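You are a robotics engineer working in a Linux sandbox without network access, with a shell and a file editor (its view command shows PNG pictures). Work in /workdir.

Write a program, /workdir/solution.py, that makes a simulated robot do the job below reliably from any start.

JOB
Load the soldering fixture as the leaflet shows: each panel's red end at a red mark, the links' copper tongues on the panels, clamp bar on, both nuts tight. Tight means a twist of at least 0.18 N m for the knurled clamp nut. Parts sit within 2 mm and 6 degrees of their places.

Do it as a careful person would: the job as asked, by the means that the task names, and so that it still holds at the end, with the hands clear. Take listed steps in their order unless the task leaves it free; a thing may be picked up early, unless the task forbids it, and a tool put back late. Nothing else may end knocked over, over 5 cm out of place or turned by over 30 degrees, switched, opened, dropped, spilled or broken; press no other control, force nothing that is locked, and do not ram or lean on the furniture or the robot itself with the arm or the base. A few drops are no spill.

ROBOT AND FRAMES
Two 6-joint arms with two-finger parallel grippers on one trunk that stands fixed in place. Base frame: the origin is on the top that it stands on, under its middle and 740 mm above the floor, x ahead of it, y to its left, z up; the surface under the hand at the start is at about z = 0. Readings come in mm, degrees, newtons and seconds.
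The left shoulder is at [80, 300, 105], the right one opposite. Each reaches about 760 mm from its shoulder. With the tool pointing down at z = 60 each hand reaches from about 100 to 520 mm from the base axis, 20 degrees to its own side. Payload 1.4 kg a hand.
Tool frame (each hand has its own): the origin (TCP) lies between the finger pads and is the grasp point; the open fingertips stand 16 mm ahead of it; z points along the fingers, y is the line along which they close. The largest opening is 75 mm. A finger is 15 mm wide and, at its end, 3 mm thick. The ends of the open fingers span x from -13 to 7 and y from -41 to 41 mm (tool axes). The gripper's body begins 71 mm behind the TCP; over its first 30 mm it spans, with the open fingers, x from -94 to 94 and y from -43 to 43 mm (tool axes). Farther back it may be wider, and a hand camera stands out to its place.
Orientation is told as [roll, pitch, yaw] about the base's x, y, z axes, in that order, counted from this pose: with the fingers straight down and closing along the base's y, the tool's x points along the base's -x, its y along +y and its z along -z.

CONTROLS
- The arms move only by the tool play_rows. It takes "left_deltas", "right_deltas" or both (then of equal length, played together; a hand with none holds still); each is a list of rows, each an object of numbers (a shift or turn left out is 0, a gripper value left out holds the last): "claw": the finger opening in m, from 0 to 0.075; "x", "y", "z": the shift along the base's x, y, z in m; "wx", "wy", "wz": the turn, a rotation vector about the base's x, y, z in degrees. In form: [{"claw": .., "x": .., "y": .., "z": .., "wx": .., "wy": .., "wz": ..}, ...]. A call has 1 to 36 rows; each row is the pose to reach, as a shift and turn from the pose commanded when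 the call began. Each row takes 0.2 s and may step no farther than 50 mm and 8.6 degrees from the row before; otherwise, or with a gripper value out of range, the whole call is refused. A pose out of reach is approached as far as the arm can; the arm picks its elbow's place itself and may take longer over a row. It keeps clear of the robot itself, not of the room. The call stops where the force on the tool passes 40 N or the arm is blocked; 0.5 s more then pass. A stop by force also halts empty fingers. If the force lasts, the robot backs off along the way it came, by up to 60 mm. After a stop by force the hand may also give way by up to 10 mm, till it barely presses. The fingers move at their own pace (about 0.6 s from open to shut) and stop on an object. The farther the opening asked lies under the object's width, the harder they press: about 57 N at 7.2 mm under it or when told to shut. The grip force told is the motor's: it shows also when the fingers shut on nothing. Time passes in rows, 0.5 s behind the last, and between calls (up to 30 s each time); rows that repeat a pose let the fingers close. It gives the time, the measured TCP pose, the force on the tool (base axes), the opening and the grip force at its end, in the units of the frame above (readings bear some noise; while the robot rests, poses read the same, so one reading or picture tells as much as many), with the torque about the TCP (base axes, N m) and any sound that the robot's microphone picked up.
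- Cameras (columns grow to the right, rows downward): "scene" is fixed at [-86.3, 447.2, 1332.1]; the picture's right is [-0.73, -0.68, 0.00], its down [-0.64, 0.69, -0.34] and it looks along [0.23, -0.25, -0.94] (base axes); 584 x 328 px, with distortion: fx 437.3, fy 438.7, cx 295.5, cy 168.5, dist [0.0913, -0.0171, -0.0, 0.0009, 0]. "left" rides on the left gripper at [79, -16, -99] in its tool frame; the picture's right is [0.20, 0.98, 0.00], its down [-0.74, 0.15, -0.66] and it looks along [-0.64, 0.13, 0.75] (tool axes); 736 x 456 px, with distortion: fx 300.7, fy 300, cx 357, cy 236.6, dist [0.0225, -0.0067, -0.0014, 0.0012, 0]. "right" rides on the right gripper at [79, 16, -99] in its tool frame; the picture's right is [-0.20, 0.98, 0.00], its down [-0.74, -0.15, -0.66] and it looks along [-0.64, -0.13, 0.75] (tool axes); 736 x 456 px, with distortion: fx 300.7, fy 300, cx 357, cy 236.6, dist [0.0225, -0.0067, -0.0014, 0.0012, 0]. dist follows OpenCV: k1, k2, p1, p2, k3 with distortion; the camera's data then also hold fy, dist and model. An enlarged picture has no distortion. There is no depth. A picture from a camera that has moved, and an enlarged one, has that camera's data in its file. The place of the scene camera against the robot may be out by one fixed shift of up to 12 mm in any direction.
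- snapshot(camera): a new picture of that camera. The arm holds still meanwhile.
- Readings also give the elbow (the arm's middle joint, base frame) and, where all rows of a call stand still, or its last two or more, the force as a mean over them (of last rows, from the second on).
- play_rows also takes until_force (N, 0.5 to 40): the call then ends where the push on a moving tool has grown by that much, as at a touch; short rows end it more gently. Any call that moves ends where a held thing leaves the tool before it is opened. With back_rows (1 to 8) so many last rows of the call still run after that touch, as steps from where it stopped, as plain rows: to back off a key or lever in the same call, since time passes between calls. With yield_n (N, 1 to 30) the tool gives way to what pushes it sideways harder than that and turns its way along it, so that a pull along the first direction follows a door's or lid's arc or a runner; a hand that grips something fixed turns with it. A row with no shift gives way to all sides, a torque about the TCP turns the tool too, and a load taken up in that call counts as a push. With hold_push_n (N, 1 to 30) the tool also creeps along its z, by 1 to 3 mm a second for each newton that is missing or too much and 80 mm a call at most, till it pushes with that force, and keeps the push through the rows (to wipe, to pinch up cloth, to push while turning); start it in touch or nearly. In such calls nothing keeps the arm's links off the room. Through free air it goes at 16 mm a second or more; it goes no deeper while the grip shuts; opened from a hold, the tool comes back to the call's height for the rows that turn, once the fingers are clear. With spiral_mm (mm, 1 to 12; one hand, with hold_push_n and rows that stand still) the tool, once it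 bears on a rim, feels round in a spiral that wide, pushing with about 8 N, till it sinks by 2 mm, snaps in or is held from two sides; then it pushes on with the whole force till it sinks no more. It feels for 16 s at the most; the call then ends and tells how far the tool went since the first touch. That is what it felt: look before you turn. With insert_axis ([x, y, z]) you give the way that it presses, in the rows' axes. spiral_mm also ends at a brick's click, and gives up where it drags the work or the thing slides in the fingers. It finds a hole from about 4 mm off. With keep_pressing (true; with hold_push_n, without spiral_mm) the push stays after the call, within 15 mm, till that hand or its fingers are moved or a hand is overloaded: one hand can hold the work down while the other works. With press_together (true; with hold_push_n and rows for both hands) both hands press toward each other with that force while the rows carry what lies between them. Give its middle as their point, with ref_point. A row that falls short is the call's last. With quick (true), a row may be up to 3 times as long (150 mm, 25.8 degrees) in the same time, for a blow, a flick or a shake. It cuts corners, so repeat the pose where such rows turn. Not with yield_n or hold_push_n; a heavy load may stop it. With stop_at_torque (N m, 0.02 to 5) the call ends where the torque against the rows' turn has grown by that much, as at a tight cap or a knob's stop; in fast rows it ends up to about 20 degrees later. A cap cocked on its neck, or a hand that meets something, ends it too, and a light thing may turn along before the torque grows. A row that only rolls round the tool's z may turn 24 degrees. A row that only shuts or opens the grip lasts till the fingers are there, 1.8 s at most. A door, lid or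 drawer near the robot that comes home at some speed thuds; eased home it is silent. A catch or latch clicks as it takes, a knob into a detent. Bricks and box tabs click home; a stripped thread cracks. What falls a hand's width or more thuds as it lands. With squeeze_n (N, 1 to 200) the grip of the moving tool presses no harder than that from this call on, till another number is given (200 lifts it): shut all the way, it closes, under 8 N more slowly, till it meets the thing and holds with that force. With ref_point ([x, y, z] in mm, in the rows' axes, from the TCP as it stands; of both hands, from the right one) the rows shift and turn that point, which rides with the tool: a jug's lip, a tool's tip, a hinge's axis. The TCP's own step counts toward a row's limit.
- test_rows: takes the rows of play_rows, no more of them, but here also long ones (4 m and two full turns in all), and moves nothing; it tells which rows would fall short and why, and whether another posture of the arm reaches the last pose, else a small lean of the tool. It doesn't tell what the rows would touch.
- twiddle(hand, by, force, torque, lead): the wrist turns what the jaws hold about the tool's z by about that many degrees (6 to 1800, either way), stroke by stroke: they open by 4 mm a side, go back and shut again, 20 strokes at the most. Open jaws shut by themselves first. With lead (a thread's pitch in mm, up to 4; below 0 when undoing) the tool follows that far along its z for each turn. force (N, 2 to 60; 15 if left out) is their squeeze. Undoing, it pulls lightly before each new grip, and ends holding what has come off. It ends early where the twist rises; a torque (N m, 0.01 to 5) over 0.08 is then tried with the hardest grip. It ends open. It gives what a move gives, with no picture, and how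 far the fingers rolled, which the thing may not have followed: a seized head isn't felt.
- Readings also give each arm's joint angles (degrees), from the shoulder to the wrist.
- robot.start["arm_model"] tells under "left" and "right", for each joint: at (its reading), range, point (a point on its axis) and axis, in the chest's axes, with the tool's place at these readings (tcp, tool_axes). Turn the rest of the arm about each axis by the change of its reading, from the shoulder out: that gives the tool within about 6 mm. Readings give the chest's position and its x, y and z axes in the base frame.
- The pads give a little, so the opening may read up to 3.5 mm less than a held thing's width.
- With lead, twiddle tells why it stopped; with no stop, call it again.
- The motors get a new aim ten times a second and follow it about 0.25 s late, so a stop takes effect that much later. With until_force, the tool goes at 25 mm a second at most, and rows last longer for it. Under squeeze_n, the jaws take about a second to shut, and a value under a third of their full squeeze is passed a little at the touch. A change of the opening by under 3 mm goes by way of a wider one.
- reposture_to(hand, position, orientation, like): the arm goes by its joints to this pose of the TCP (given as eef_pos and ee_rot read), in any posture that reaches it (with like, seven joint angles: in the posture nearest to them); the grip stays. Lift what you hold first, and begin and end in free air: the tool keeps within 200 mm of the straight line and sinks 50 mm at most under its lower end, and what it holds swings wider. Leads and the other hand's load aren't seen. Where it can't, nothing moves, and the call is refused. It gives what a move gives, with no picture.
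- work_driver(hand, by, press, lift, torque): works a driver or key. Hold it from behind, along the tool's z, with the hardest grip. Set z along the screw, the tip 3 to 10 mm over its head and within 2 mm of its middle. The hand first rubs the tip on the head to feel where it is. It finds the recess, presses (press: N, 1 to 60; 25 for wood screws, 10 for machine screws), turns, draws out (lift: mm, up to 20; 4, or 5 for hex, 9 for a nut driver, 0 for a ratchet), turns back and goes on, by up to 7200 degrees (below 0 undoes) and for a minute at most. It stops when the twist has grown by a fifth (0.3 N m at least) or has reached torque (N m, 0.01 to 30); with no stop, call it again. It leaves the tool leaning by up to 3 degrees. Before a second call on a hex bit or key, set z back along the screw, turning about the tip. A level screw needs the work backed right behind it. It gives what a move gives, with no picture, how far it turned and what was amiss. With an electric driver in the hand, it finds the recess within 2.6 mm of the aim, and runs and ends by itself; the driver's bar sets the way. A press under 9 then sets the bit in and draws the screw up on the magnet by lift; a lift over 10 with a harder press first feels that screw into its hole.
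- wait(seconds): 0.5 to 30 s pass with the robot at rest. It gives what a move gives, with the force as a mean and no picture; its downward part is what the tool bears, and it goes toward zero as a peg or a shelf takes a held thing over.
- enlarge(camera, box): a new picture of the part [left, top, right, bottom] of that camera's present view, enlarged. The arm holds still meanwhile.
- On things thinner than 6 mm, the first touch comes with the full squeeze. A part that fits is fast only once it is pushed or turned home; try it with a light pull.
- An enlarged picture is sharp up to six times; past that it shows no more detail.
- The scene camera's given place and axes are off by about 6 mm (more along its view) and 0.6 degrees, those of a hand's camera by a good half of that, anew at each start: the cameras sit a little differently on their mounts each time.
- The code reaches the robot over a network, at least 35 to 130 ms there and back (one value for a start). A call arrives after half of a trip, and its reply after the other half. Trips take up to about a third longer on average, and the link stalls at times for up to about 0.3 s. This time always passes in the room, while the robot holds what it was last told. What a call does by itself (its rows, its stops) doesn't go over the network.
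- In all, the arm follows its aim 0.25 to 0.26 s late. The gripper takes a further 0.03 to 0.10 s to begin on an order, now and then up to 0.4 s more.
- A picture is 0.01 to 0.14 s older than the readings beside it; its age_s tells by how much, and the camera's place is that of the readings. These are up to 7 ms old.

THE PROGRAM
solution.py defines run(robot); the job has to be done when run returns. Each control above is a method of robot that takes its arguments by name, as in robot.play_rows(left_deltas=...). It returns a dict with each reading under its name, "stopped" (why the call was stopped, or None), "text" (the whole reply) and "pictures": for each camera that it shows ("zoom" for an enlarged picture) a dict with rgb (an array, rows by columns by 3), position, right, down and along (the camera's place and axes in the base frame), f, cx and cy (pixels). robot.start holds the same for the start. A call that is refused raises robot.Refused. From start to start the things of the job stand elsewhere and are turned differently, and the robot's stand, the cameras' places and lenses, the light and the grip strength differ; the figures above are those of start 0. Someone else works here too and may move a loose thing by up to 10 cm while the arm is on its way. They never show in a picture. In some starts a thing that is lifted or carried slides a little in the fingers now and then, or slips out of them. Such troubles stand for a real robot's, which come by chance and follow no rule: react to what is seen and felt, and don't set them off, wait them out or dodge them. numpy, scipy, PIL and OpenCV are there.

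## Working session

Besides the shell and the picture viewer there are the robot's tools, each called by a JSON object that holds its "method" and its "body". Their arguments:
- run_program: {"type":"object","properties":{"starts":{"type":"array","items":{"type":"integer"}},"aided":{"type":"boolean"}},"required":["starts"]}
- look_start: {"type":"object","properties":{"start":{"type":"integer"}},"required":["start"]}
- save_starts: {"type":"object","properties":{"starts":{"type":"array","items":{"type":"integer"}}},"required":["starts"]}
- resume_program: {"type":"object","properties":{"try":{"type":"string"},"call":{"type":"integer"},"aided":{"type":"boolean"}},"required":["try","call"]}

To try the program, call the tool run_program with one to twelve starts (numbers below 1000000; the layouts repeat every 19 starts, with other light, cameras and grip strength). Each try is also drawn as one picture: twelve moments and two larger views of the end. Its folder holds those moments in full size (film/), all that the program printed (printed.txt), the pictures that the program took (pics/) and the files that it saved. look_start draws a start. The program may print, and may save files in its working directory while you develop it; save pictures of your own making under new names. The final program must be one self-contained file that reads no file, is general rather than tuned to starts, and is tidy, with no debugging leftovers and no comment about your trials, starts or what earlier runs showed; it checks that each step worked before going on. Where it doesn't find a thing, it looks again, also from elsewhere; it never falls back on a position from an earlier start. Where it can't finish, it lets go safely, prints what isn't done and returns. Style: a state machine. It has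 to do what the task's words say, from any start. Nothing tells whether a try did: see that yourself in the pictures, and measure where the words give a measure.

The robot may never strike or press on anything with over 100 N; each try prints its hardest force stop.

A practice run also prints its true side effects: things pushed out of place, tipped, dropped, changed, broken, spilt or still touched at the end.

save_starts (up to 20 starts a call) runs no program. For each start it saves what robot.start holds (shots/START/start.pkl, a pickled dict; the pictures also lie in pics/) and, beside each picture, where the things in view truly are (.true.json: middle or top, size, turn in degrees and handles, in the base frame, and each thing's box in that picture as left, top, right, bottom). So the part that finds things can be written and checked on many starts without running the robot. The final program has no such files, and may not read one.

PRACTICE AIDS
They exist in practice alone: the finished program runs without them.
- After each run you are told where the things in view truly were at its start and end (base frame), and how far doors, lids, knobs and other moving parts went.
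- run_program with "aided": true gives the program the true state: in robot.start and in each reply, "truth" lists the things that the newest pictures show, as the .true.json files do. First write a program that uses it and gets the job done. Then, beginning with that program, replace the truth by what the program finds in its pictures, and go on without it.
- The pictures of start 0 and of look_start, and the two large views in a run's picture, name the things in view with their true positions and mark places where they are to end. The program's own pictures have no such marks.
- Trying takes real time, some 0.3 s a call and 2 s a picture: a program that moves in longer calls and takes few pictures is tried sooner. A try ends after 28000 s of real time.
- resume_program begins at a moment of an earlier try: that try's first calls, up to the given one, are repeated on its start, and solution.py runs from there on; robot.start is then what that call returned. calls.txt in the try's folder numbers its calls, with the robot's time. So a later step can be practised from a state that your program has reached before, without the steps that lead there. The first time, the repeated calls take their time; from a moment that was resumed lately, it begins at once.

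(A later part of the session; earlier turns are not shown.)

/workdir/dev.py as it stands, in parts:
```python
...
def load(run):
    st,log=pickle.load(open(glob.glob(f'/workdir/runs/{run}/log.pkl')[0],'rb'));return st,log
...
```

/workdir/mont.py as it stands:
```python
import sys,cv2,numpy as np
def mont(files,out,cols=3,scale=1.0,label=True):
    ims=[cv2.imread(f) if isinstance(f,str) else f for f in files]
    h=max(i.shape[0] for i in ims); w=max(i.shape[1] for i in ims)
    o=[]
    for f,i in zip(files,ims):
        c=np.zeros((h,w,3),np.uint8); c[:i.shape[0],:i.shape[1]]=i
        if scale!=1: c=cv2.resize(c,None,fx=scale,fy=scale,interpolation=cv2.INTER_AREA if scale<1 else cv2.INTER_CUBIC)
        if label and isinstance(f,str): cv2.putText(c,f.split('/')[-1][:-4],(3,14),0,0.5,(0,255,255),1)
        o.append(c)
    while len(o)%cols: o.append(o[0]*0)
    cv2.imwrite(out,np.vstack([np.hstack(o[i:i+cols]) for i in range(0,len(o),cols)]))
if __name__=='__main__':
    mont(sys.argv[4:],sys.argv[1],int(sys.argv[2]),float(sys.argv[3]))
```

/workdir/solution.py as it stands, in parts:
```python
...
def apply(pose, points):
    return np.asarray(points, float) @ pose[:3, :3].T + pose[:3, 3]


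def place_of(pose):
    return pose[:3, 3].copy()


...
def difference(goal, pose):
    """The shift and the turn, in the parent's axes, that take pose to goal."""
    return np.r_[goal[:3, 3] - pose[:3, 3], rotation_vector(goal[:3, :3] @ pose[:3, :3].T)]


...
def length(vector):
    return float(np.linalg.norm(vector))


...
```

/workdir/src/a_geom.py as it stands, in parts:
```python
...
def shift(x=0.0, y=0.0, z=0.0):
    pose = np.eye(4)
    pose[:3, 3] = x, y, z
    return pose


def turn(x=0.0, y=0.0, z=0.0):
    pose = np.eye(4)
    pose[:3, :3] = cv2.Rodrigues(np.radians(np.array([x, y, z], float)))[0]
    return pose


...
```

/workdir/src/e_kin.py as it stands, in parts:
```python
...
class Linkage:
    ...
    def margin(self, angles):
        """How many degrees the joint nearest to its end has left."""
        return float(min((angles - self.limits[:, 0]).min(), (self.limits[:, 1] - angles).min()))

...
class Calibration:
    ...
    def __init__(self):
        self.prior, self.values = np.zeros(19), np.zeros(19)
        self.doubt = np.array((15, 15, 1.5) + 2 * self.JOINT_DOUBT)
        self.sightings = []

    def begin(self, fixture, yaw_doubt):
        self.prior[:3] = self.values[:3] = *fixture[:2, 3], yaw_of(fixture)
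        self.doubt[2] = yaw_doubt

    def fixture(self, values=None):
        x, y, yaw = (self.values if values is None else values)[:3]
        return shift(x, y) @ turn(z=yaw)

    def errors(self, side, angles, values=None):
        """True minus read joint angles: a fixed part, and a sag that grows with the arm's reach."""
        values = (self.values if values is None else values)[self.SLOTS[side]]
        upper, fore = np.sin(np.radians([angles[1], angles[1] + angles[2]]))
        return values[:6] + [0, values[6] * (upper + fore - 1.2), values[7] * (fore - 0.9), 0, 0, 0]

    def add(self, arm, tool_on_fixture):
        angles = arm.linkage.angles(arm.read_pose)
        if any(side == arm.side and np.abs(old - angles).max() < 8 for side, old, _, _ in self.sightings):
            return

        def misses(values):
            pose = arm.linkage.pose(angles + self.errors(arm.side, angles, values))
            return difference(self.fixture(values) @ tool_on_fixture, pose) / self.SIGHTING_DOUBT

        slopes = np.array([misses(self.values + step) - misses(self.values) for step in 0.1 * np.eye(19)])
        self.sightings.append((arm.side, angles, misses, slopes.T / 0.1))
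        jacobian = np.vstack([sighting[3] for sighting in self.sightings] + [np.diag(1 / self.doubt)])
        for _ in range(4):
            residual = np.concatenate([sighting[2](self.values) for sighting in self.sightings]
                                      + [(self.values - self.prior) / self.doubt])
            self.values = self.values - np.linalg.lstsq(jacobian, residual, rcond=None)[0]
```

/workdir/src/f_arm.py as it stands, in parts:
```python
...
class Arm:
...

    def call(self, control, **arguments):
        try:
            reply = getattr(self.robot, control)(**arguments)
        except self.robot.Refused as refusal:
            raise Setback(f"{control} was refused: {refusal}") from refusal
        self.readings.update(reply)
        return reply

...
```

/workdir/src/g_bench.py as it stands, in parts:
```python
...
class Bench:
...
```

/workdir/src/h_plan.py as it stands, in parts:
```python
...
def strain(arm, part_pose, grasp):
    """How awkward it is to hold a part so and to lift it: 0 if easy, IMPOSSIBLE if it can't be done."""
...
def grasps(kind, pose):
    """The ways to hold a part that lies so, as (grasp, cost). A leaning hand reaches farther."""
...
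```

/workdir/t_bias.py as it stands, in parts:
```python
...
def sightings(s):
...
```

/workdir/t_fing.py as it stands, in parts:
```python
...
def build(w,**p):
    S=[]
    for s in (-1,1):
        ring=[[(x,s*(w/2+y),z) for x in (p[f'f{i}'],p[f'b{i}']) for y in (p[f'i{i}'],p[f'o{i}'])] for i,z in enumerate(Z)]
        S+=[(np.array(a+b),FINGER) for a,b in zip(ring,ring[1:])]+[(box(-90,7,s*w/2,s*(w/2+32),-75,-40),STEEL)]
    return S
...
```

```bash
cd /workdir && cat src/g_bench.py src/h_plan.py; cat dev.py; cat t_plan.py
```

```text
# ----------------------------------------------------------------------------------------------
# What is known of the bench: the fixture, its places, the loose parts and the free table.
# ----------------------------------------------------------------------------------------------

GRID = 10.0
TABLE_CELLS = np.moveaxis(np.mgrid[0:560:GRID, -820:820:GRID, 0:1], 0, -1)[:, :, 0]
BAR_SEAT = PAD_TOP + 3
NUT_SEAT = BAR_SEAT + 12


@dataclasses.dataclass(eq=False)
class Place:
    name: str
    kind: Kind
    pose: np.ndarray     # in the fixture's frame
    filled: bool = False
    setbacks: int = 0


@dataclasses.dataclass(eq=False)
class Part:
    kind: Kind
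    pose: np.ndarray     # in the base frame
    merit: float = 0.0
    rim: np.ndarray = None      # points of the tray's rim close by


def leaflet_places():
    """The places in the leaflet's order; a panel's +x end is red, a link's tongues point along +y."""
    places = [Place(f"panel {i + 1}", PANELS, shift(0, NEST_Y[i], PAD_TOP) @ turn(z=90 - 90 * MARK_SIDE[i]))
              for i in (0, 2, 4, 1, 3)]
    places += [Place(f"link between panels {i + 1} and {i + 2}", LINKS,
                     shift(-MARK_SIDE[i] * PIN_X, NEST_Y[i] - 29, PLATE_TOP) @ turn(z=-90 * MARK_SIDE[i]))
               for i in (0, 2, 1, 3)]
    places.append(Place("clamp bar", BARS, shift(z=BAR_SEAT) @ turn(z=90)))
    return places + [Place(f"nut beside panel {n}", NUTS, shift(0, y, NUT_SEAT))
                     for n, y in ((1, STUD_Y), (5, -STUD_Y))]


class Bench:
    def __init__(self):
        self.calibration = Calibration()
        self.places = leaflet_places()
        self.parts = []
        self.bare = np.zeros(TABLE_CELLS.shape[:2], bool)

    @property
    def fixture(self):
        return self.calibration.fixture()

    def loaded(self, fixture, but=None):
        return [(place.kind.shape, fixture @ place.pose)
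                for place in self.places if place.filled and place is not but]

    def loose(self, kind):
        return [part for part in self.parts if part.kind is kind]

    def open_places(self, kind):
        return [place for place in self.places if place.kind is kind and not place.filled]

    def sight_fixture(self, arm, view, others=(), expected=None):
        """The fixture's pose as this view has it; the sighting also refines the calibration."""
        guess = self.fixture if expected is None else expected
        for span in (5, 20):
            fit = locate(view, FIXTURE, [guess], (8, 8, 8, 1.5, 1.5, 1.5), [*self.loaded(guess), *others], span)
            trace("fixture", view, fit, guess)
            if good(fit, 0.65, 60):
                self.calibration.add(arm, inverse(arm.mount @ fit.pose))
                return fit.world
        raise Setback("the fixture is not seen where it should be")

    def scan(self, view):
        """Notes the loose parts and the bare table that a view shows; gives the parts seen."""
        pixels = view.pixels(TABLE_CELLS)
        near = np.linalg.norm(TABLE_CELLS - place_of(view.pose), axis=2) < 2.2 * view.pose[2, 3]
        self.bare |= view.inside(pixels, 6) & near & (paint_of(view.colours(pixels)) == MAT)
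        seen = []
        for kind in KINDS:
            homes = [place_of(self.fixture @ place.pose) for place in self.places
                     if place.kind is kind and place.filled]
            for fit in kind.find(view, ()) if self.open_places(kind) else ():
                if all(length(place_of(fit.world)[:2] - home[:2]) > 15 for home in homes):
                    seen.append(self.note(kind, fit, view))
        return seen

    def note(self, kind, fit, view):
        same = [part for part in self.loose(kind)
                if kind is BARS or length(difference(part.pose, fit.world)[:2]) < kind.width]
        part = same[0] if same else Part(kind, fit.world, -math.inf)
        self.parts = [other for other in self.parts if other not in same] + [part]
        if fit.merit > 0.8 * part.merit or length(difference(part.pose, fit.world)[:2]) > 12:
            part.pose, part.merit = fit.world, fit.merit
            part.rim = tray_rim(view, fit.world)
        return part

    def clearance(self, points, but):
        """How far these points stay from the fixture, its load and the loose parts."""
        things = [(FIXTURE, self.fixture), *self.loaded(self.fixture)]
        things += [(part.kind.shape, part.pose) for part in self.parts if part is not but]
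        return min(shape.distance(apply(inverse(pose), points)) for shape, pose in things)

    def free_spots(self, radius, but):
        """Points of the table with bare mat all round."""
        room = cv2.distanceTransform(np.pad(self.bare, 1).astype(np.uint8), cv2.DIST_L2, 5)[1:-1, 1:-1] * GRID
        spots = TABLE_CELLS[::2, ::2][room[::2, ::2] > radius]
        return [spot for spot in spots if self.clearance(np.array([spot + 5 * UP]), but) > radius]


def tray_rim(view, pose):
    """Points round a part at which the black tray borders on the green mat."""
    cells = np.moveaxis(np.mgrid[-44:45:2, -44:45:2, 8:9], 0, -1)[:, :, 0] + (*pose[:2, 3], 0)
    pixels = view.pixels(cells)
    paint = paint_of(view.colours(pixels))
    hidden = np.isfinite(cast_all(view.fingers, view.rays(pixels.reshape(-1, 2)))[0]).reshape(paint.shape)
    hidden |= ~view.inside(pixels, 8)

    def near(mask):
        return cv2.dilate(mask.astype(np.uint8), np.ones((5, 5), np.uint8)) > 0

    return cells[(paint == DARK) & near(paint == MAT) & ~near(hidden)]
# ----------------------------------------------------------------------------------------------
# Planning: which hand takes which part how, and whether it has to be put down on the way.
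# ----------------------------------------------------------------------------------------------

CARRY_HEIGHT = STUD_TOP + 11       # of a carried part's underside
ROAMING_HEIGHT = 80.0              # of an empty hand's TCP
IMPOSSIBLE = 1e4


@dataclasses.dataclass(eq=False)
class Plan:
    arm: Arm
    part: Part
    grasp: np.ndarray    # the tool's pose in the part's frame
    goal: np.ndarray     # the part's pose at the end, in the base frame
    direct: bool         # whether the goal is the part's place, rather than a spot on the table
    cost: float


def strain(arm, part_pose, grasp):
    """How awkward it is to hold a part so and to lift it: 0 if easy, IMPOSSIBLE if it can't be done."""
    tool = part_pose @ grasp
    lifted = shift(z=max(CARRY_HEIGHT - part_pose[2, 3], 10)) @ tool
    margin = min(arm.margin(tool) - 2, arm.margin(lifted))
    camera, wrist = apply(tool, [place_of(arm.given_mount), arm.linkage.wrist])[:, :2]
    room = min(length(camera - arm.linkage.base[:2]) - 85, length(wrist - arm.linkage.base[:2]) - 115,
               length(camera) - 75, length(wrist) - 95)
    if margin < 1 or room < 0:
        return IMPOSSIBLE
    return max(0.0, 8 - margin) + max(0.0, 30 - room) / 6


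def grasps(kind, pose):
    """The ways to hold a part that lies so, as (grasp, cost). A leaning hand reaches farther."""
    tip = max(kind.tip_height, -pose[2, 3]) if pose[2, 3] > 7 or kind is not PANELS else 0.0
    yaws = range(0, 360, 15) if kind is NUTS else (0, 180)
    leans = (0,) if kind in (NUTS, BARS) or tip == 0 else (0, -14, 14)
    return [(turn(z=yaw) @ shift(z=tip + abs(lean) / 12) @ turn(y=lean) @ shift(z=FINGER_TIP) @ TOOL_DOWN,
             abs(lean) / 2) for yaw in yaws for lean in leans]


def crowding(bench, part, grasp):
    """The cost of what stands where the open fingers come down."""
    half = part.kind.opening / 2
    points = apply(part.pose @ grasp, [(x, side * (half + y), z) for side in (-1, 1) for y in (-3, 4)
                                       for x, z in ((6, 16), (0, 16), (-6, 16), (6, 6), (-14, 6), (-24, -4))])
    room = bench.clearance(points, but=part)
    if part.rim is not None and len(part.rim):
        room = min(room, np.linalg.norm(points[:, None] - part.rim, axis=2).min() - 2)
    return 3 * max(0.0, 4 - room) ** 1.5


def ways_to_take(bench, arms, part, near_others=True):
    for (grasp, cost), arm in itertools.product(grasps(part.kind, part.pose), arms):
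        cost += strain(arm, part.pose, grasp)
        if cost < IMPOSSIBLE:
            yield arm, grasp, cost + (crowding(bench, part, grasp) if near_others else 0)


def direct_plans(bench, part, place, ways):
    for (arm, grasp, cost), twin in itertools.product(ways, place.kind.twins):
        goal = bench.fixture @ place.pose @ turn(z=twin)
        cost += strain(arm, goal, grasp) + length((place_of(goal) - arm.linkage.base)[:2]) / 200
        if place.kind is NUTS:
            cost += abs(arm.angles_for(goal @ grasp)[5]) / 30
        if cost < IMPOSSIBLE:
            yield Plan(arm, part, grasp, goal, True, cost)


def cheapest(plans):
    return min(plans, key=lambda plan: plan.cost, default=None)


def relay_plan(bench, arms, part, place, ways):
    """A move to a free spot of the table from which one of the hands can bring the part home."""
    kind, home = part.kind, bench.fixture @ place.pose
    if kind is NUTS:
        ways = [min((way for way in ways if way[0] is arm), key=lambda way: way[2])
                for arm in arms if any(way[0] is arm for way in ways)]
    finishes = [(arm, grasp, cost + min(strain(arm, home @ turn(z=twin), grasp) for twin in kind.twins))
                for arm in arms for grasp, cost in grasps(kind, np.eye(4))[::6 if kind is NUTS else 1]]
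    finishes = [finish for finish in finishes if finish[2] < IMPOSSIBLE]

    def detour(spot):
        return (length(spot - place_of(part.pose)) + length(spot - place_of(home))) / 100

    best = None
    for spot in sorted(bench.free_spots(min(kind.radius, 40) + 12, but=part), key=detour):
        if best and best.cost < detour(spot) + 2:
            break
        for yaw in range(0, 360, 30):
            goal = shift(*spot) @ turn(z=yaw)
            first = cheapest(Plan(arm, part, grasp, goal, False, cost + strain(arm, goal, grasp))
                             for arm, grasp, cost in ways)
            if first and first.cost < IMPOSSIBLE and finishes:
                first.cost += detour(spot) + min(cost + strain(arm, goal, grasp) for arm, grasp, cost in finishes)
                if first.cost < (best.cost if best else IMPOSSIBLE):
                    best = first
    return best


def choose_plan(bench, arms, place):
    """The next move for a place, sharing the parts out so that few need a second grip."""
    parts, places = bench.loose(place.kind), bench.open_places(place.kind)
    ways = [list(ways_to_take(bench, arms, part)) for part in parts]
    table = [[cheapest(direct_plans(bench, part, other, part_ways)) for part, part_ways in zip(parts, ways)]
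             for other in places[:len(parts)]]
    costs = np.array([[min(plan.cost, 40) if plan else 40 for plan in row] for row in table])
    chosen = linear_sum_assignment(costs)[1][0]
    for i in sorted(range(len(parts)), key=lambda i: (i != chosen, costs[0, i])):
        plan = table[0][i] if costs[0, i] < 40 else relay_plan(bench, arms, parts[i], place, ways[i]) or table[0][i]
        if plan:
            return plan
    return None
import glob,pickle,sys,time,json,os
import numpy as np
np.set_printoptions(precision=2,suppress=True,linewidth=200)
for _f in sorted(glob.glob('/workdir/src/*.py')):
    exec(compile(open(_f).read(),_f,'exec'),globals())
from mont import mont
def draw(view,items,scale=1,im=None):
    if im is None: im=cv2.resize(np.clip(view.rgb[...,::-1],0,255).astype(np.uint8),None,fx=scale,fy=scale,interpolation=cv2.INTER_CUBIC)
    for fit in items:
        if not hasattr(fit,'outline'): continue
        px,_=fit.outline.project(view,fit.pose)
        for p,m in zip(px,fit.matched):
            cv2.circle(im,tuple(int(round(v)) for v in ((p+.5)*scale-.5)),1,(0,255,0) if m else (255,0,255),-1)
    return im
def wire(view,shape,pose,scale=1,im=None,col=(0,255,255)):
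    if im is None: im=draw(view,[],scale)
    C=apply(pose,shape.corners);px=(view.project(C)+.5)*scale-.5
    facing = shape.planes[:, :3] @ place_of(inverse(pose)) + shape.planes[:, 3] > 0
    for e in shape.edges:
        if (facing[e[2]] or facing[e[3]]) and min(C[e[0],2],C[e[1],2])>10:
            cv2.line(im,tuple(int(v*16) for v in px[e[0]]),tuple(int(v*16) for v in px[e[1]]),col,1,cv2.LINE_AA,4)
    return im

def param_fit(build,par,views,poses,others=None,fixed=(),iters=(6,4,3,3),doubt=(20,20,20,8,8,8),extra=None,guess=None,pw=0.1):
    names=[k for k in par if k not in fixed];N=len(names);extra=extra or [()]*len(views)
    doubt=np.broadcast_to(np.array(doubt,float),(len(views),6));guess=guess or list(poses);par0=dict(par)
    for reach in iters:
        SH={}
        for ex in set(extra):
            sh=Shape(build(*ex,**par));D=[]
            for k in names:
                q=dict(par);q[k]+=0.01
                D.append((np.vstack([c for c,_ in build(*ex,**q)])-sh.corners)/0.01)
            SH[ex]=sh,np.array(D)
        obs=[]
        for i,v in enumerate(views):
            sh,D=SH[extra[i]]
            o=Outline(v,sh,poses[i],others[i] if others else (),4.0);e,n,f=o.search(v,poses[i],reach)
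            a,b,s=o.source[f,0].astype(int),o.source[f,1].astype(int),o.source[f,2:3]
            obs.append([o.points[f],D[:,a]*(1-s)+D[:,b]*s,e[f],n[f]])
        for soft in np.geomspace(reach/2,max(reach/6,.6),5):
            H=np.zeros((N+6*len(views),)*2);g=np.zeros(len(H));R=[]
            H[range(N),range(N)]+=pw**2;g[:N]+=pw**2*np.array([par0[k]-par[k] for k in names])
            for i,(P,dP,e,n) in enumerate(obs):
                seen=apply(poses[i],P);r=np.sum((e-views[i].project(seen))*n,1);R.append(r)
                pull=np.column_stack([n,-np.sum(n*seen[:,:2],1)/seen[:,2]])*views[i].f/seen[:,2:]@poses[i][:3,:3]
                J=np.hstack([np.einsum('knc,nc->nk',dP,pull),pull,np.radians(np.cross(P,pull))]);w=1/(1+(r/soft)**2)**2
                idx=np.r_[:N,N+6*i:N+6*i+6]
                H[np.ix_(idx,idx)]+=J.T*w@J;g[idx]+=J.T*w@r
                H[idx[N:],idx[N:]]+=1/doubt[i]**2;g[idx[N:]]+=difference(inverse(poses[i])@guess[i],np.eye(4))/doubt[i]**2
            x=np.linalg.solve(H,g)
            for j,k in enumerate(names): par[k]+=x[j]
            for i in range(len(views)):
                poses[i]=poses[i]@moved(np.eye(4),x[N+6*i:][:6]);obs[i][0]=obs[i][0]+np.tensordot(x[:N],obs[i][1],1)
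    R=np.concatenate(R)
    print('med',np.median(abs(R)),len(R),{k:round(float(v),2) for k,v in par.items()})
    return par,poses
from lib0 import rpy2R
def rpose(o,h):
    T=np.eye(4);T[:3,:3]=rpy2R(o[h+'_ee_rot']);T[:3,3]=o[h+'_eef_pos'];return T
def load(run):
    st,log=pickle.load(open(glob.glob(f'/workdir/runs/{run}/log.pkl')[0],'rb'));return st,log
def getview(e):
    p=dict(list(e[3]['pictures'].values())[0]);p['rgb']=cv2.imdecode(p['rgb'],1);v=View(p);v.side='scene'
    if e[1]: v.pose=e[1]['pose'];v.mount=e[1]['mount'];v.side=e[1]['side'];v.fingers=[(finger_shape(round(e[1]['opening'])+.01),inverse(v.mount))]
    v.truth=e[3].get('truth')
    return v
def views(run): 
    out=[]
    for i,e in enumerate(load(run)[1]):
        if e[3]['pictures']: v=getview(e);v.n=i;out.append(v)
    return out
from dev import *
FX=pickle.load(open('view/fixtures.pkl','rb'))
class R: pass
for s in range(19):
    r=R();r.start=pickle.load(open(f'shots/{s}/start.pkl','rb'));b=Bench();b.calibration.begin(FX[s],1)
    arms=[Arm(r,h,dict(r.start),b.calibration) for h in('left','right')]
    T={}
    for c in ['scene','left','right']:
        for t in json.load(open(f'shots/{s}/pics/000_{c}.true.json'))['things']: T[tuple(t['centre'])]=t
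    b.bare[:]=True;C=TABLE_CELLS
    def block(W,sx,sy): 
        L=apply(inverse(W),C);b.bare[(abs(L[...,0])<sx/2+3)&(abs(L[...,1])<sy/2+3)]=False
    block(FX[s],119,355);block(shift(),100,100);block(shift(60,300),90,200);block(shift(60,-300),90,200)
    for t in T.values():
        W=shift(*t['centre'][:2],t['foot_top_z'][0])@turn(z=t['yaw']+180);block(W,*t['size'][:2])
        for k in KINDS:
            if t['name'].endswith(k.name): b.parts.append(Part(k,W))
    o='';t0=time.time()
    for pl in b.places:
        for _ in range(3):
            p=choose_plan(b,arms,pl)
            if p is None: o+='NONE';break
            o+=f"{p.arm.side[0].upper() if p.direct else p.arm.side[0]}{'/' if tilt_of(p.grasp@TOOL_DOWN)>1 else ''}{p.cost:.0f}"
            if p.direct: b.parts.remove(p.part);break
            p.part.pose=p.goal
        pl.filled=True;o+=' '
    print(s,round(FX[s][1,3]),o,round(time.time()-t0,1))
```

View /workdir/start0/pics/000_scene.png

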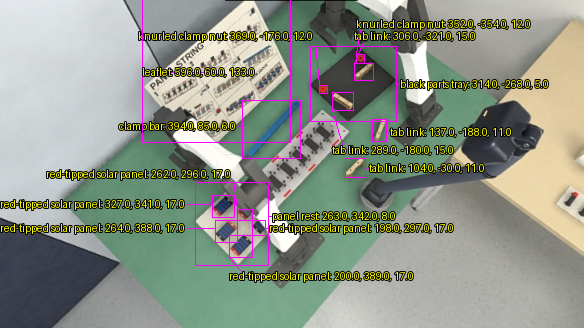

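```bash
cd /workdir && cat x_survey.py; ls runs view; python3 - <<'P'
import json
for c in ['scene']:
    d=json.load(open(f'shots/0/pics/000_{c}.true.json'))
    for t in d['things']: print(t)
P
```

```text
def run(robot):
    rd=dict(robot.start);cal=Calibration()
    arms={s:Arm(robot,s,rd,cal) for s in ('left','right')}
    def at(arm,swing,r,z,roll): return shift(*arm.linkage.base[:2])@turn(z=swing*arm.outward)@shift(r,0,z)@turn(z=roll*arm.outward)@TOOL_DOWN
    for a in arms.values(): a.travel(at(a,30,260,150,-90),120)
    robot.snapshot(camera='scene')
    for a in arms.values():
        for sw in ((60,25,-10,-45) if a.side=='right' else (25,-10,-45)):
            g=at(a,sw,270,150,-90);a.travel(g,120);v=a.look()
            print(a.side,sw,round(a.margin(g)),difference(g,a.pose).round(),a.fit_mount(v),difference(a.mount,a.given_mount))
        a.travel(at(a,30,260,150,-90),120)
runs:
002_start1
003_start7
004_start7
005_start17
006_start0
006_start10
006_start11
006_start4
006_start6
006_start8

view:
all_a.png
all_b.png
fix.pkl
fixtures.pkl
m.png
m2.png
s0.png
v17.pkl
{'name': 'red-tipped solar panel', 'centre': [200.0, 389.0, 17.0], 'size': [58.0, 36.0, 3.0], 'yaw': -91.0, 'tilt': 0, 'foot_top_z': [15.0, 18.0], 'box': [229, 235, 252, 257]}
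{'name': 'red-tipped solar panel', 'centre': [198.0, 297.0, 17.0], 'size': [58.0, 36.0, 3.0], 'yaw': 89.0, 'tilt': 0, 'foot_top_z': [15.0, 18.0], 'box': [252, 220, 265, 235]}
{'name': 'red-tipped solar panel', 'centre': [264.0, 388.0, 17.0], 'size': [58.0, 36.0, 3.0], 'yaw': 89.0, 'tilt': 0, 'foot_top_z': [15.0, 18.0], 'box': [215, 220, 237, 242]}
{'name': 'red-tipped solar panel', 'centre': [262.0, 296.0, 17.0], 'size': [58.0, 36.0, 3.0], 'yaw': -91.0, 'tilt': 0, 'foot_top_z': [15.0, 18.0], 'box': [237, 209, 252, 220]}
{'name': 'red-tipped solar panel', 'centre': [327.0, 341.0, 17.0], 'size': [58.0, 36.0, 3.0], 'yaw': -91.0, 'tilt': 0, 'foot_top_z': [15.0, 18.0], 'box': [212, 195, 234, 217]}
{'name': 'tab link', 'centre': [104.0, -30.0, 11.0], 'size': [72.0, 23.0, 22.0], 'yaw': -92.0, 'tilt': 0, 'foot_top_z': [0.0, 22.0], 'box': [345, 158, 365, 177]}
{'name': 'tab link', 'centre': [137.0, -188.0, 11.0], 'size': [72.0, 23.0, 22.0], 'yaw': 110.0, 'tilt': 0, 'foot_top_z': [0.0, 22.0], 'box': [372, 119, 386, 141]}
{'name': 'tab link', 'centre': [289.0, -180.0, 15.0], 'size': [72.0, 23.0, 22.0], 'yaw': -174.0, 'tilt': 0, 'foot_top_z': [4.0, 26.0], 'box': [332, 92, 353, 110]}
{'name': 'tab link', 'centre': [306.0, -321.0, 15.0], 'size': [72.0, 23.0, 22.0], 'yaw': -95.0, 'tilt': 0, 'foot_top_z': [4.0, 26.0], 'box': [354, 63, 373, 80]}
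{'name': 'clamp bar', 'centre': [394.0, 85.0, 6.0], 'size': [344.0, 20.0, 12.0], 'yaw': 93.0, 'tilt': 0, 'foot_top_z': [0.0, 12.0], 'box': [242, 100, 300, 158]}
{'name': 'knurled clamp nut', 'centre': [369.0, -176.0, 12.0], 'size': [28.0, 28.0, 15.0], 'yaw': 41.0, 'tilt': 0, 'foot_top_z': [4.0, 19.0], 'box': [319, 85, 327, 93]}
{'name': 'knurled clamp nut', 'centre': [352.0, -354.0, 12.0], 'size': [28.0, 28.0, 15.0], 'yaw': 58.0, 'tilt': 0, 'foot_top_z': [4.0, 19.0], 'box': [356, 54, 364, 63]}
{'name': 'black parts tray', 'centre': [314.0, -268.0, 5.0], 'size': [230.0, 190.0, 10.0], 'yaw': -95.0, 'tilt': 0, 'foot_top_z': [0.0, 10.0], 'box': [310, 46, 396, 121]}
{'name': 'panel rest', 'centre': [263.0, 342.0, 8.0], 'size': [180.0, 190.0, 15.0], 'yaw': -91.0, 'tilt': 0, 'foot_top_z': [0.0, 15.0], 'box': [195, 182, 268, 265]}
{'name': 'leaflet', 'centre': [596.0, 60.0, 133.0], 'size': [420.0, 193.0, 265.0], 'yaw': -90.0, 'tilt': 0, 'foot_top_z': [0.0, 265.0], 'box': [142, -1, 290, 142]}
```

```bash
cd /workdir && ls runs/006_start0/pics | head -30; python3 mont.py view/m.png 2 1 $(ls runs/006_start0/pics/*.png | sed -n '4,9p'); cat runs/006_start0/calls.txt | head -40
```

```text
000_left.json
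000_left.png
000_right.json
000_right.png
000_scene.json
000_scene.png
004_scene.json
004_scene.png
006_left.json
006_left.png
008_left.json
008_left.png
011_left.json
011_left.png
014_right.json
014_right.png
017_right.json
017_right.png
019_right.json
019_right.png
022_right.json
022_right.png
1 2.8 s play_rows
2 5.4 s play_rows
3 5.5 s snapshot
4 6.3 s play_rows
5 6.4 s snapshot
6 8.5 s play_rows
7 8.6 s snapshot
8 10.7 s play_rows
9 10.8 s snapshot
10 13.8 s play_rows
11 15.7 s play_rows
12 15.8 s snapshot
13 17.8 s play_rows
14 17.9 s snapshot
15 20.0 s play_rows
16 20.1 s snapshot
17 22.1 s play_rows
18 22.2 s snapshot
19 25.3 s play_rows
```

View /workdir/view/m.png

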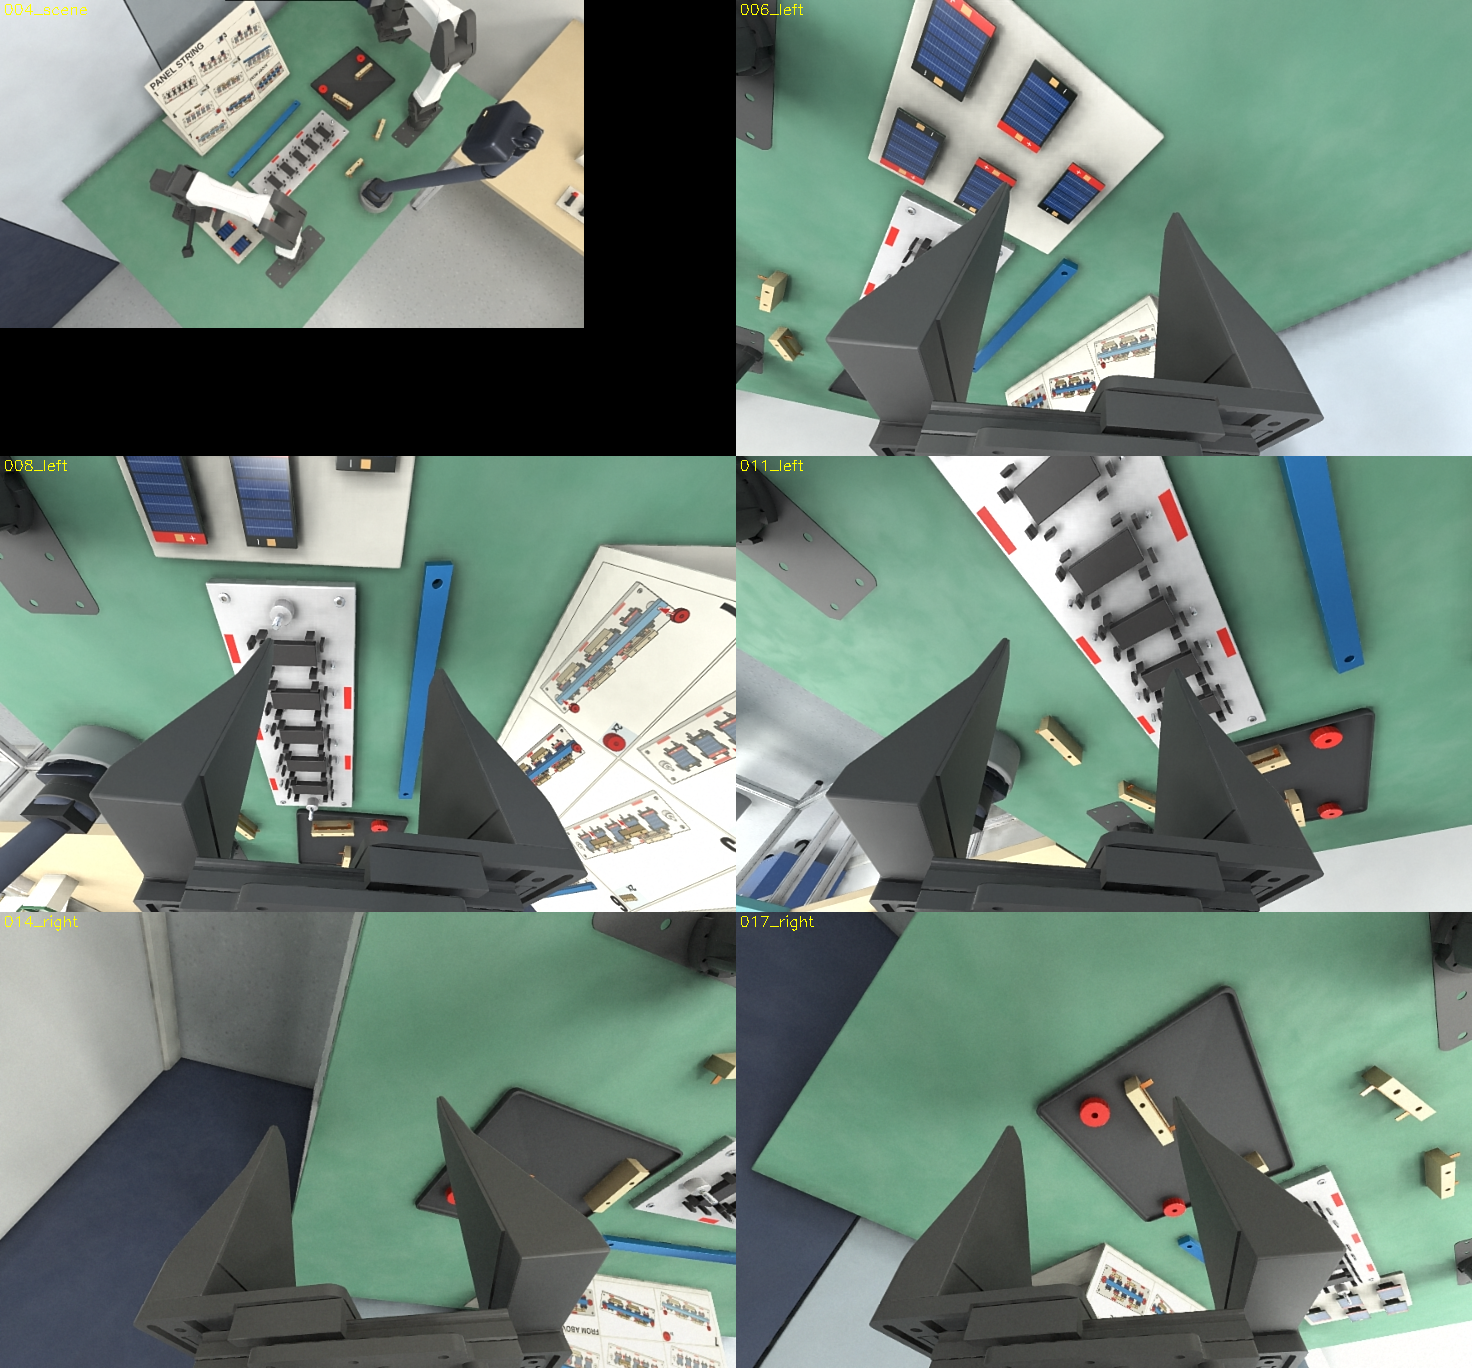

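```bash
cd /workdir && sed -i 's/^        for _ in range(3):/        if not b.loose(pl.kind): o+="- ";pl.filled=True;continue\n        for _ in range(3):/' t_plan.py && python3 t_plan.py
```

```text
0 58 L1 L2 L2 L1 L2 L2 R2 L/8 R2 L2 r5L2 R1  0.7
1 -185 L2 L/13 R/12 L4 R/8 R2 R1 R/12 R16 R1 R2 R1  0.3
2 -170 L2 R/8 R4 R/8 - R2 R1 R1 R1 R1 R2 R1  0.3
3 -215 L4 R/8 R1 R1 R2 R/9 R5 R1 - R1 R2 R1  0.3
4 11 L1 L2 L7 L2 L2 R/9 R2 R2 R1 R2 r6L2 R1  0.7
5 -99 L2 L2 l6R1 L2 L8 R2 R5 R1 NONE R1 R2 R1  1.4
6 198 L1 L1 L2 L1 L1 L/8 r7r4L1 L1 L/16 L25 L7 R2  0.7
7 -94 L2 L2 R/8 L2 L10 R2 R/9 R1 R1 R1 R3 R1  0.3
8 -188 L2 R/8 R1 R1 R5 R/9 R1 R1 R1 R1 R2 R1  0.3
9 -86 L2 L3 l4R1 L2 L7 R2 R6 R2 R1 R2 R4 R1  0.4
10 -196 L2 R/8 R6 R/9 R1 R2 R1 R1 R1 R1 R2 R1  0.2
11 -199 L2 R5 l8R3 L2 R/11 R8 R1 R1 R1 R1 R2 R1  0.5
12 -90 L2 L3 l6R1 L2 L7 R2 R2 R1 R1 R1 R4 R1  0.5
13 26 L1 L2 L2 L1 L2 R/9 R3 R2 R1 R2 r6L1 R1  0.9
14 -183 L2 L/13 R/12 L4 R/8 R2 R1 R1 R1 R1 R2 R1  0.2
15 19 L1 L2 L4 L2 L2 R/9 R2 R2 R1 L2 r4L1 R1  0.7
16 -187 L2 R/8 l6R1 L7 R/8 R2 R1 R1 R1 R1 R2 R1  0.5
17 -214 L5 R/8 l5R1 L/10 R/8 R2 R1 R1 R1 R1 R2 R1  0.4
18 1 L1 L2 L6 L2 L2 R/9 R2 R2 R1 NONE r4L1 R1  0.9
```

```bash
cd /workdir && cat > t_p2.py <<'P'
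from dev import *
FX=pickle.load(open('view/fixtures.pkl','rb'))
class R: pass
for s in range(19):
    r=R();r.start=pickle.load(open(f'shots/{s}/start.pkl','rb'));b=Bench();b.calibration.begin(FX[s],1)
    arms=[Arm(r,h,dict(r.start),b.calibration) for h in('left','right')]
    T={}
    for c in ['scene','left','right']:
        for t in json.load(open(f'shots/{s}/pics/000_{c}.true.json'))['things']: T[tuple(t['centre'])]=t
    o=f'{s} F{FX[s][:2,3].round()} '
    for t in T.values():
        W=shift(*t['centre'][:2],t['foot_top_z'][0])@turn(z=t['yaw']+180)
        if t['name']=='clamp bar':
            o+=f"bar {t['centre'][:2]} {t['yaw']} m={[round(a.margin(shift(z=52)@W@g)) for a in arms for g,_ in grasps(BARS,W)]} {[round(a.margin(FX[s]@turn(z=90)@shift(z=52)@g)) for a in arms for g,_ in grasps(BARS,W)]}"
        if t['name']=='tab link':
            c=min(strain(a,W,g)+c for a in arms for g,c in grasps(LINKS,W))
            if c>3: o+=f"\n    link {t['centre'][:2]} {t['yaw']} {c:.0f}; "
    print(o)
print(arms[0].linkage.limits, arms[0].linkage.base, arms[0].linkage.wrist)
P
python3 t_p2.py
```

```text
0 F[257.  58.] 
    link [137.0, -188.0] 110.0 3; bar [394.0, 85.0] 93.0 m=[14, -2, -14, -12] [-17, 22, 10, -30]
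1 F[ 256. -185.] 
    link [147.0, -410.0] -25.0 11; bar [390.0, -213.0] -86.0 m=[-31, -12, 22, 23] [-38, -12, 25, 8]
2 F[ 252. -170.] bar [359.0, -120.0] -88.0 m=[-26, -12, 20, 6] [-38, -12, 25, 5]
3 F[ 257. -215.] 
    link [165.0, -367.0] 27.0 4; bar [379.0, -169.0] 88.0 m=[-12, -23, 11, 21] [-38, -12, 25, 15]
4 F[275.  11.] bar [438.0, -122.0] 93.0 m=[-12, -20, 12, 12] [-21, 18, 15, -23]
5 F[251. -99.] 
    link [163.0, -348.0] 13.0 10000; bar [366.0, -56.0] -83.0 m=[-25, -12, 15, 2] [-34, -1, 24, -11]
6 F[270. 198.] bar [352.0, 237.0] -95.0 m=[25, 24, -12, -37] [13, 25, -12, -38]
7 F[254. -94.] bar [368.0, -95.0] -89.0 m=[-22, -12, 18, 1] [-33, 1, 24, -12]
8 F[ 267. -188.] 
    link [332.0, -650.0] 162.0 7; bar [372.0, -149.0] -94.0 m=[-20, -12, 20, 5] [-37, -12, 25, 10]
9 F[276. -86.] bar [368.0, -188.0] 90.0 m=[-12, -27, 15, 22] [-29, 0, 23, -10]
10 F[ 270. -196.] bar [435.0, -185.0] 95.0 m=[-12, -27, 19, 17] [-37, -12, 25, 12]
11 F[ 240. -199.] bar [348.0, -202.0] 91.0 m=[-12, -31, 18, 24] [-41, -12, 24, 11]
12 F[268. -90.] bar [396.0, -84.0] -110.0 m=[-6, -12, 12, -21] [-31, 0, 23, -11]
13 F[265.  26.] bar [364.0, -28.0] 80.0 m=[2, -4, -20, 11] [-20, 20, 14, -26]
14 F[ 256. -183.] bar [356.0, -219.0] -84.0 m=[-37, -12, 24, 24] [-38, -12, 25, 8]
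15 F[262.  19.] bar [396.0, 31.0] 80.0 m=[9, 5, -23, -12] [-21, 19, 15, -26]
16 F[ 278. -187.] bar [414.0, -186.0] 102.0 m=[-12, -36, 20, 20] [-36, -12, 25, 10]
17 F[ 272. -214.] bar [400.0, -163.0] -97.0 m=[-16, -12, 18, 5] [-38, -12, 25, 17]
18 F[266.   1.] bar [424.0, 27.0] -95.0 m=[1, 0, -12, -15] [-22, 17, 17, -24]
[[-173.01  147.99]
 [ -88.01  117.99]
 [  12.    161.24]
 [-254.23  -78.23]
 [ -88.     88.  ]
 [-117.99  118.01]] [ 60.  300.1 105. ] [ -44.06   -0.04 -166.3 ]
```

```bash
cd /workdir && cat > build.sh <<'E'
#!/bin/bash
# build.sh [extra files...] : joins the sources (and any test files) into solution.py; without extras the trace lines go
cd /workdir
python3 - "$@" <<'P'
import glob,sys,re
t='\n\n\n'.join(open(f).read().strip('\n') for f in sorted(glob.glob('src/*.py'))+sys.argv[1:])+'\n'
if not sys.argv[1:]: t=re.sub(r'(?m)^ *trace\(.*\n','',t)
open('solution.py','w').write(t)
P
python3 -m py_compile solution.py && wc -l solution.py
E
python3 - <<'P'
import re
s=open('src/e_kin.py').read()
i=s.index('    def add(self, arm')
s=s[:i]+'''    def misses(self, sighting, values):
        arm, angles, tool_on_fixture = sighting
        pose = arm.linkage.pose(angles + self.errors(arm.side, angles, values))
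        return difference(self.fixture(values) @ tool_on_fixture, pose) / self.SIGHTING_DOUBT

    def add(self, arm, tool_on_fixture):
        angles = arm.linkage.angles(arm.read_pose)
        if any(other is arm and np.abs(old - angles).max() < 8 for other, old, _ in self.sightings):
            return
        new = arm, angles, tool_on_fixture
        slopes = [self.misses(new, self.values + step) - self.misses(new, self.values) for step in np.eye(19) / 10]
        self.sightings.append(new)
        self.slopes.append(10 * np.transpose(slopes))
        jacobian = np.vstack(self.slopes + [np.diag(1 / self.doubt)])
        for _ in range(4):
            residual = np.concatenate([self.misses(sighting, self.values) for sighting in self.sightings]
                                      + [(self.values - self.prior) / self.doubt])
            self.values = self.values - np.linalg.lstsq(jacobian, residual, rcond=None)[0]
        trace("calib", arm.side, self.misses(new, self.values), self.values[:3], self.values[self.SLOTS[arm.side]])
'''
s=s.replace("self.sightings = []","self.sightings, self.slopes = [], []")
open('src/e_kin.py','w').write(s)

s=open('src/h_plan.py').read()
s=s.replace('''    camera, wrist = apply(tool, [place_of(arm.given_mount), arm.linkage.wrist])[:, :2]
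    room = min(length(camera - arm.linkage.base[:2]) - 85, length(wrist - arm.linkage.base[:2]) - 115,
               length(camera) - 75, length(wrist) - 95)
''','''    room = arm.room(tool)
''')
s=s.replace('''    leans = (0,) if kind in (NUTS, BARS) or tip == 0 else (0, -14, 14)
''','''    leans = (0,) if kind is NUTS or tip == 0 else (0, -14, 14, 28) if kind is LINKS else (0, -14, 14)
''')
open('src/h_plan.py','w').write(s)
s=open('src/f_arm.py').read()
s=s.replace('''    def call(self''','''    def room(self, pose):
        """How many mm the camera and the wrist have to spare from the arm's base and the camera pole."""
        camera, wrist = apply(pose, [place_of(self.given_mount), self.linkage.wrist])[:, :2]
        base = self.linkage.base[:2]
        return min(length(camera - base) - 85, length(wrist - base) - 115, length(camera) - 75, length(wrist) - 95)

    def call(self''')
open('src/f_arm.py','w').write(s)
s=open('dev.py').read()
s=s.replace("from mont import mont","from mont import mont\ndef trace(*a): pass")
open('dev.py','w').write(s)
P
python3 t_plan.py | sed -n '6,7p;19p'
```

```text
5 -99 L2 L2 l6R1 L2 L8 R2 R/20 R1 R1 R1 R2 R1  0.5
6 198 L1 L1 L2 L1 L1 L/8 r7r4L1 L1 L/16 L25 L7 R2  0.9
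18 1 L1 L2 L6 L2 L2 R/9 R2 R2 R1 L/9 r4L1 R1  0.7
```

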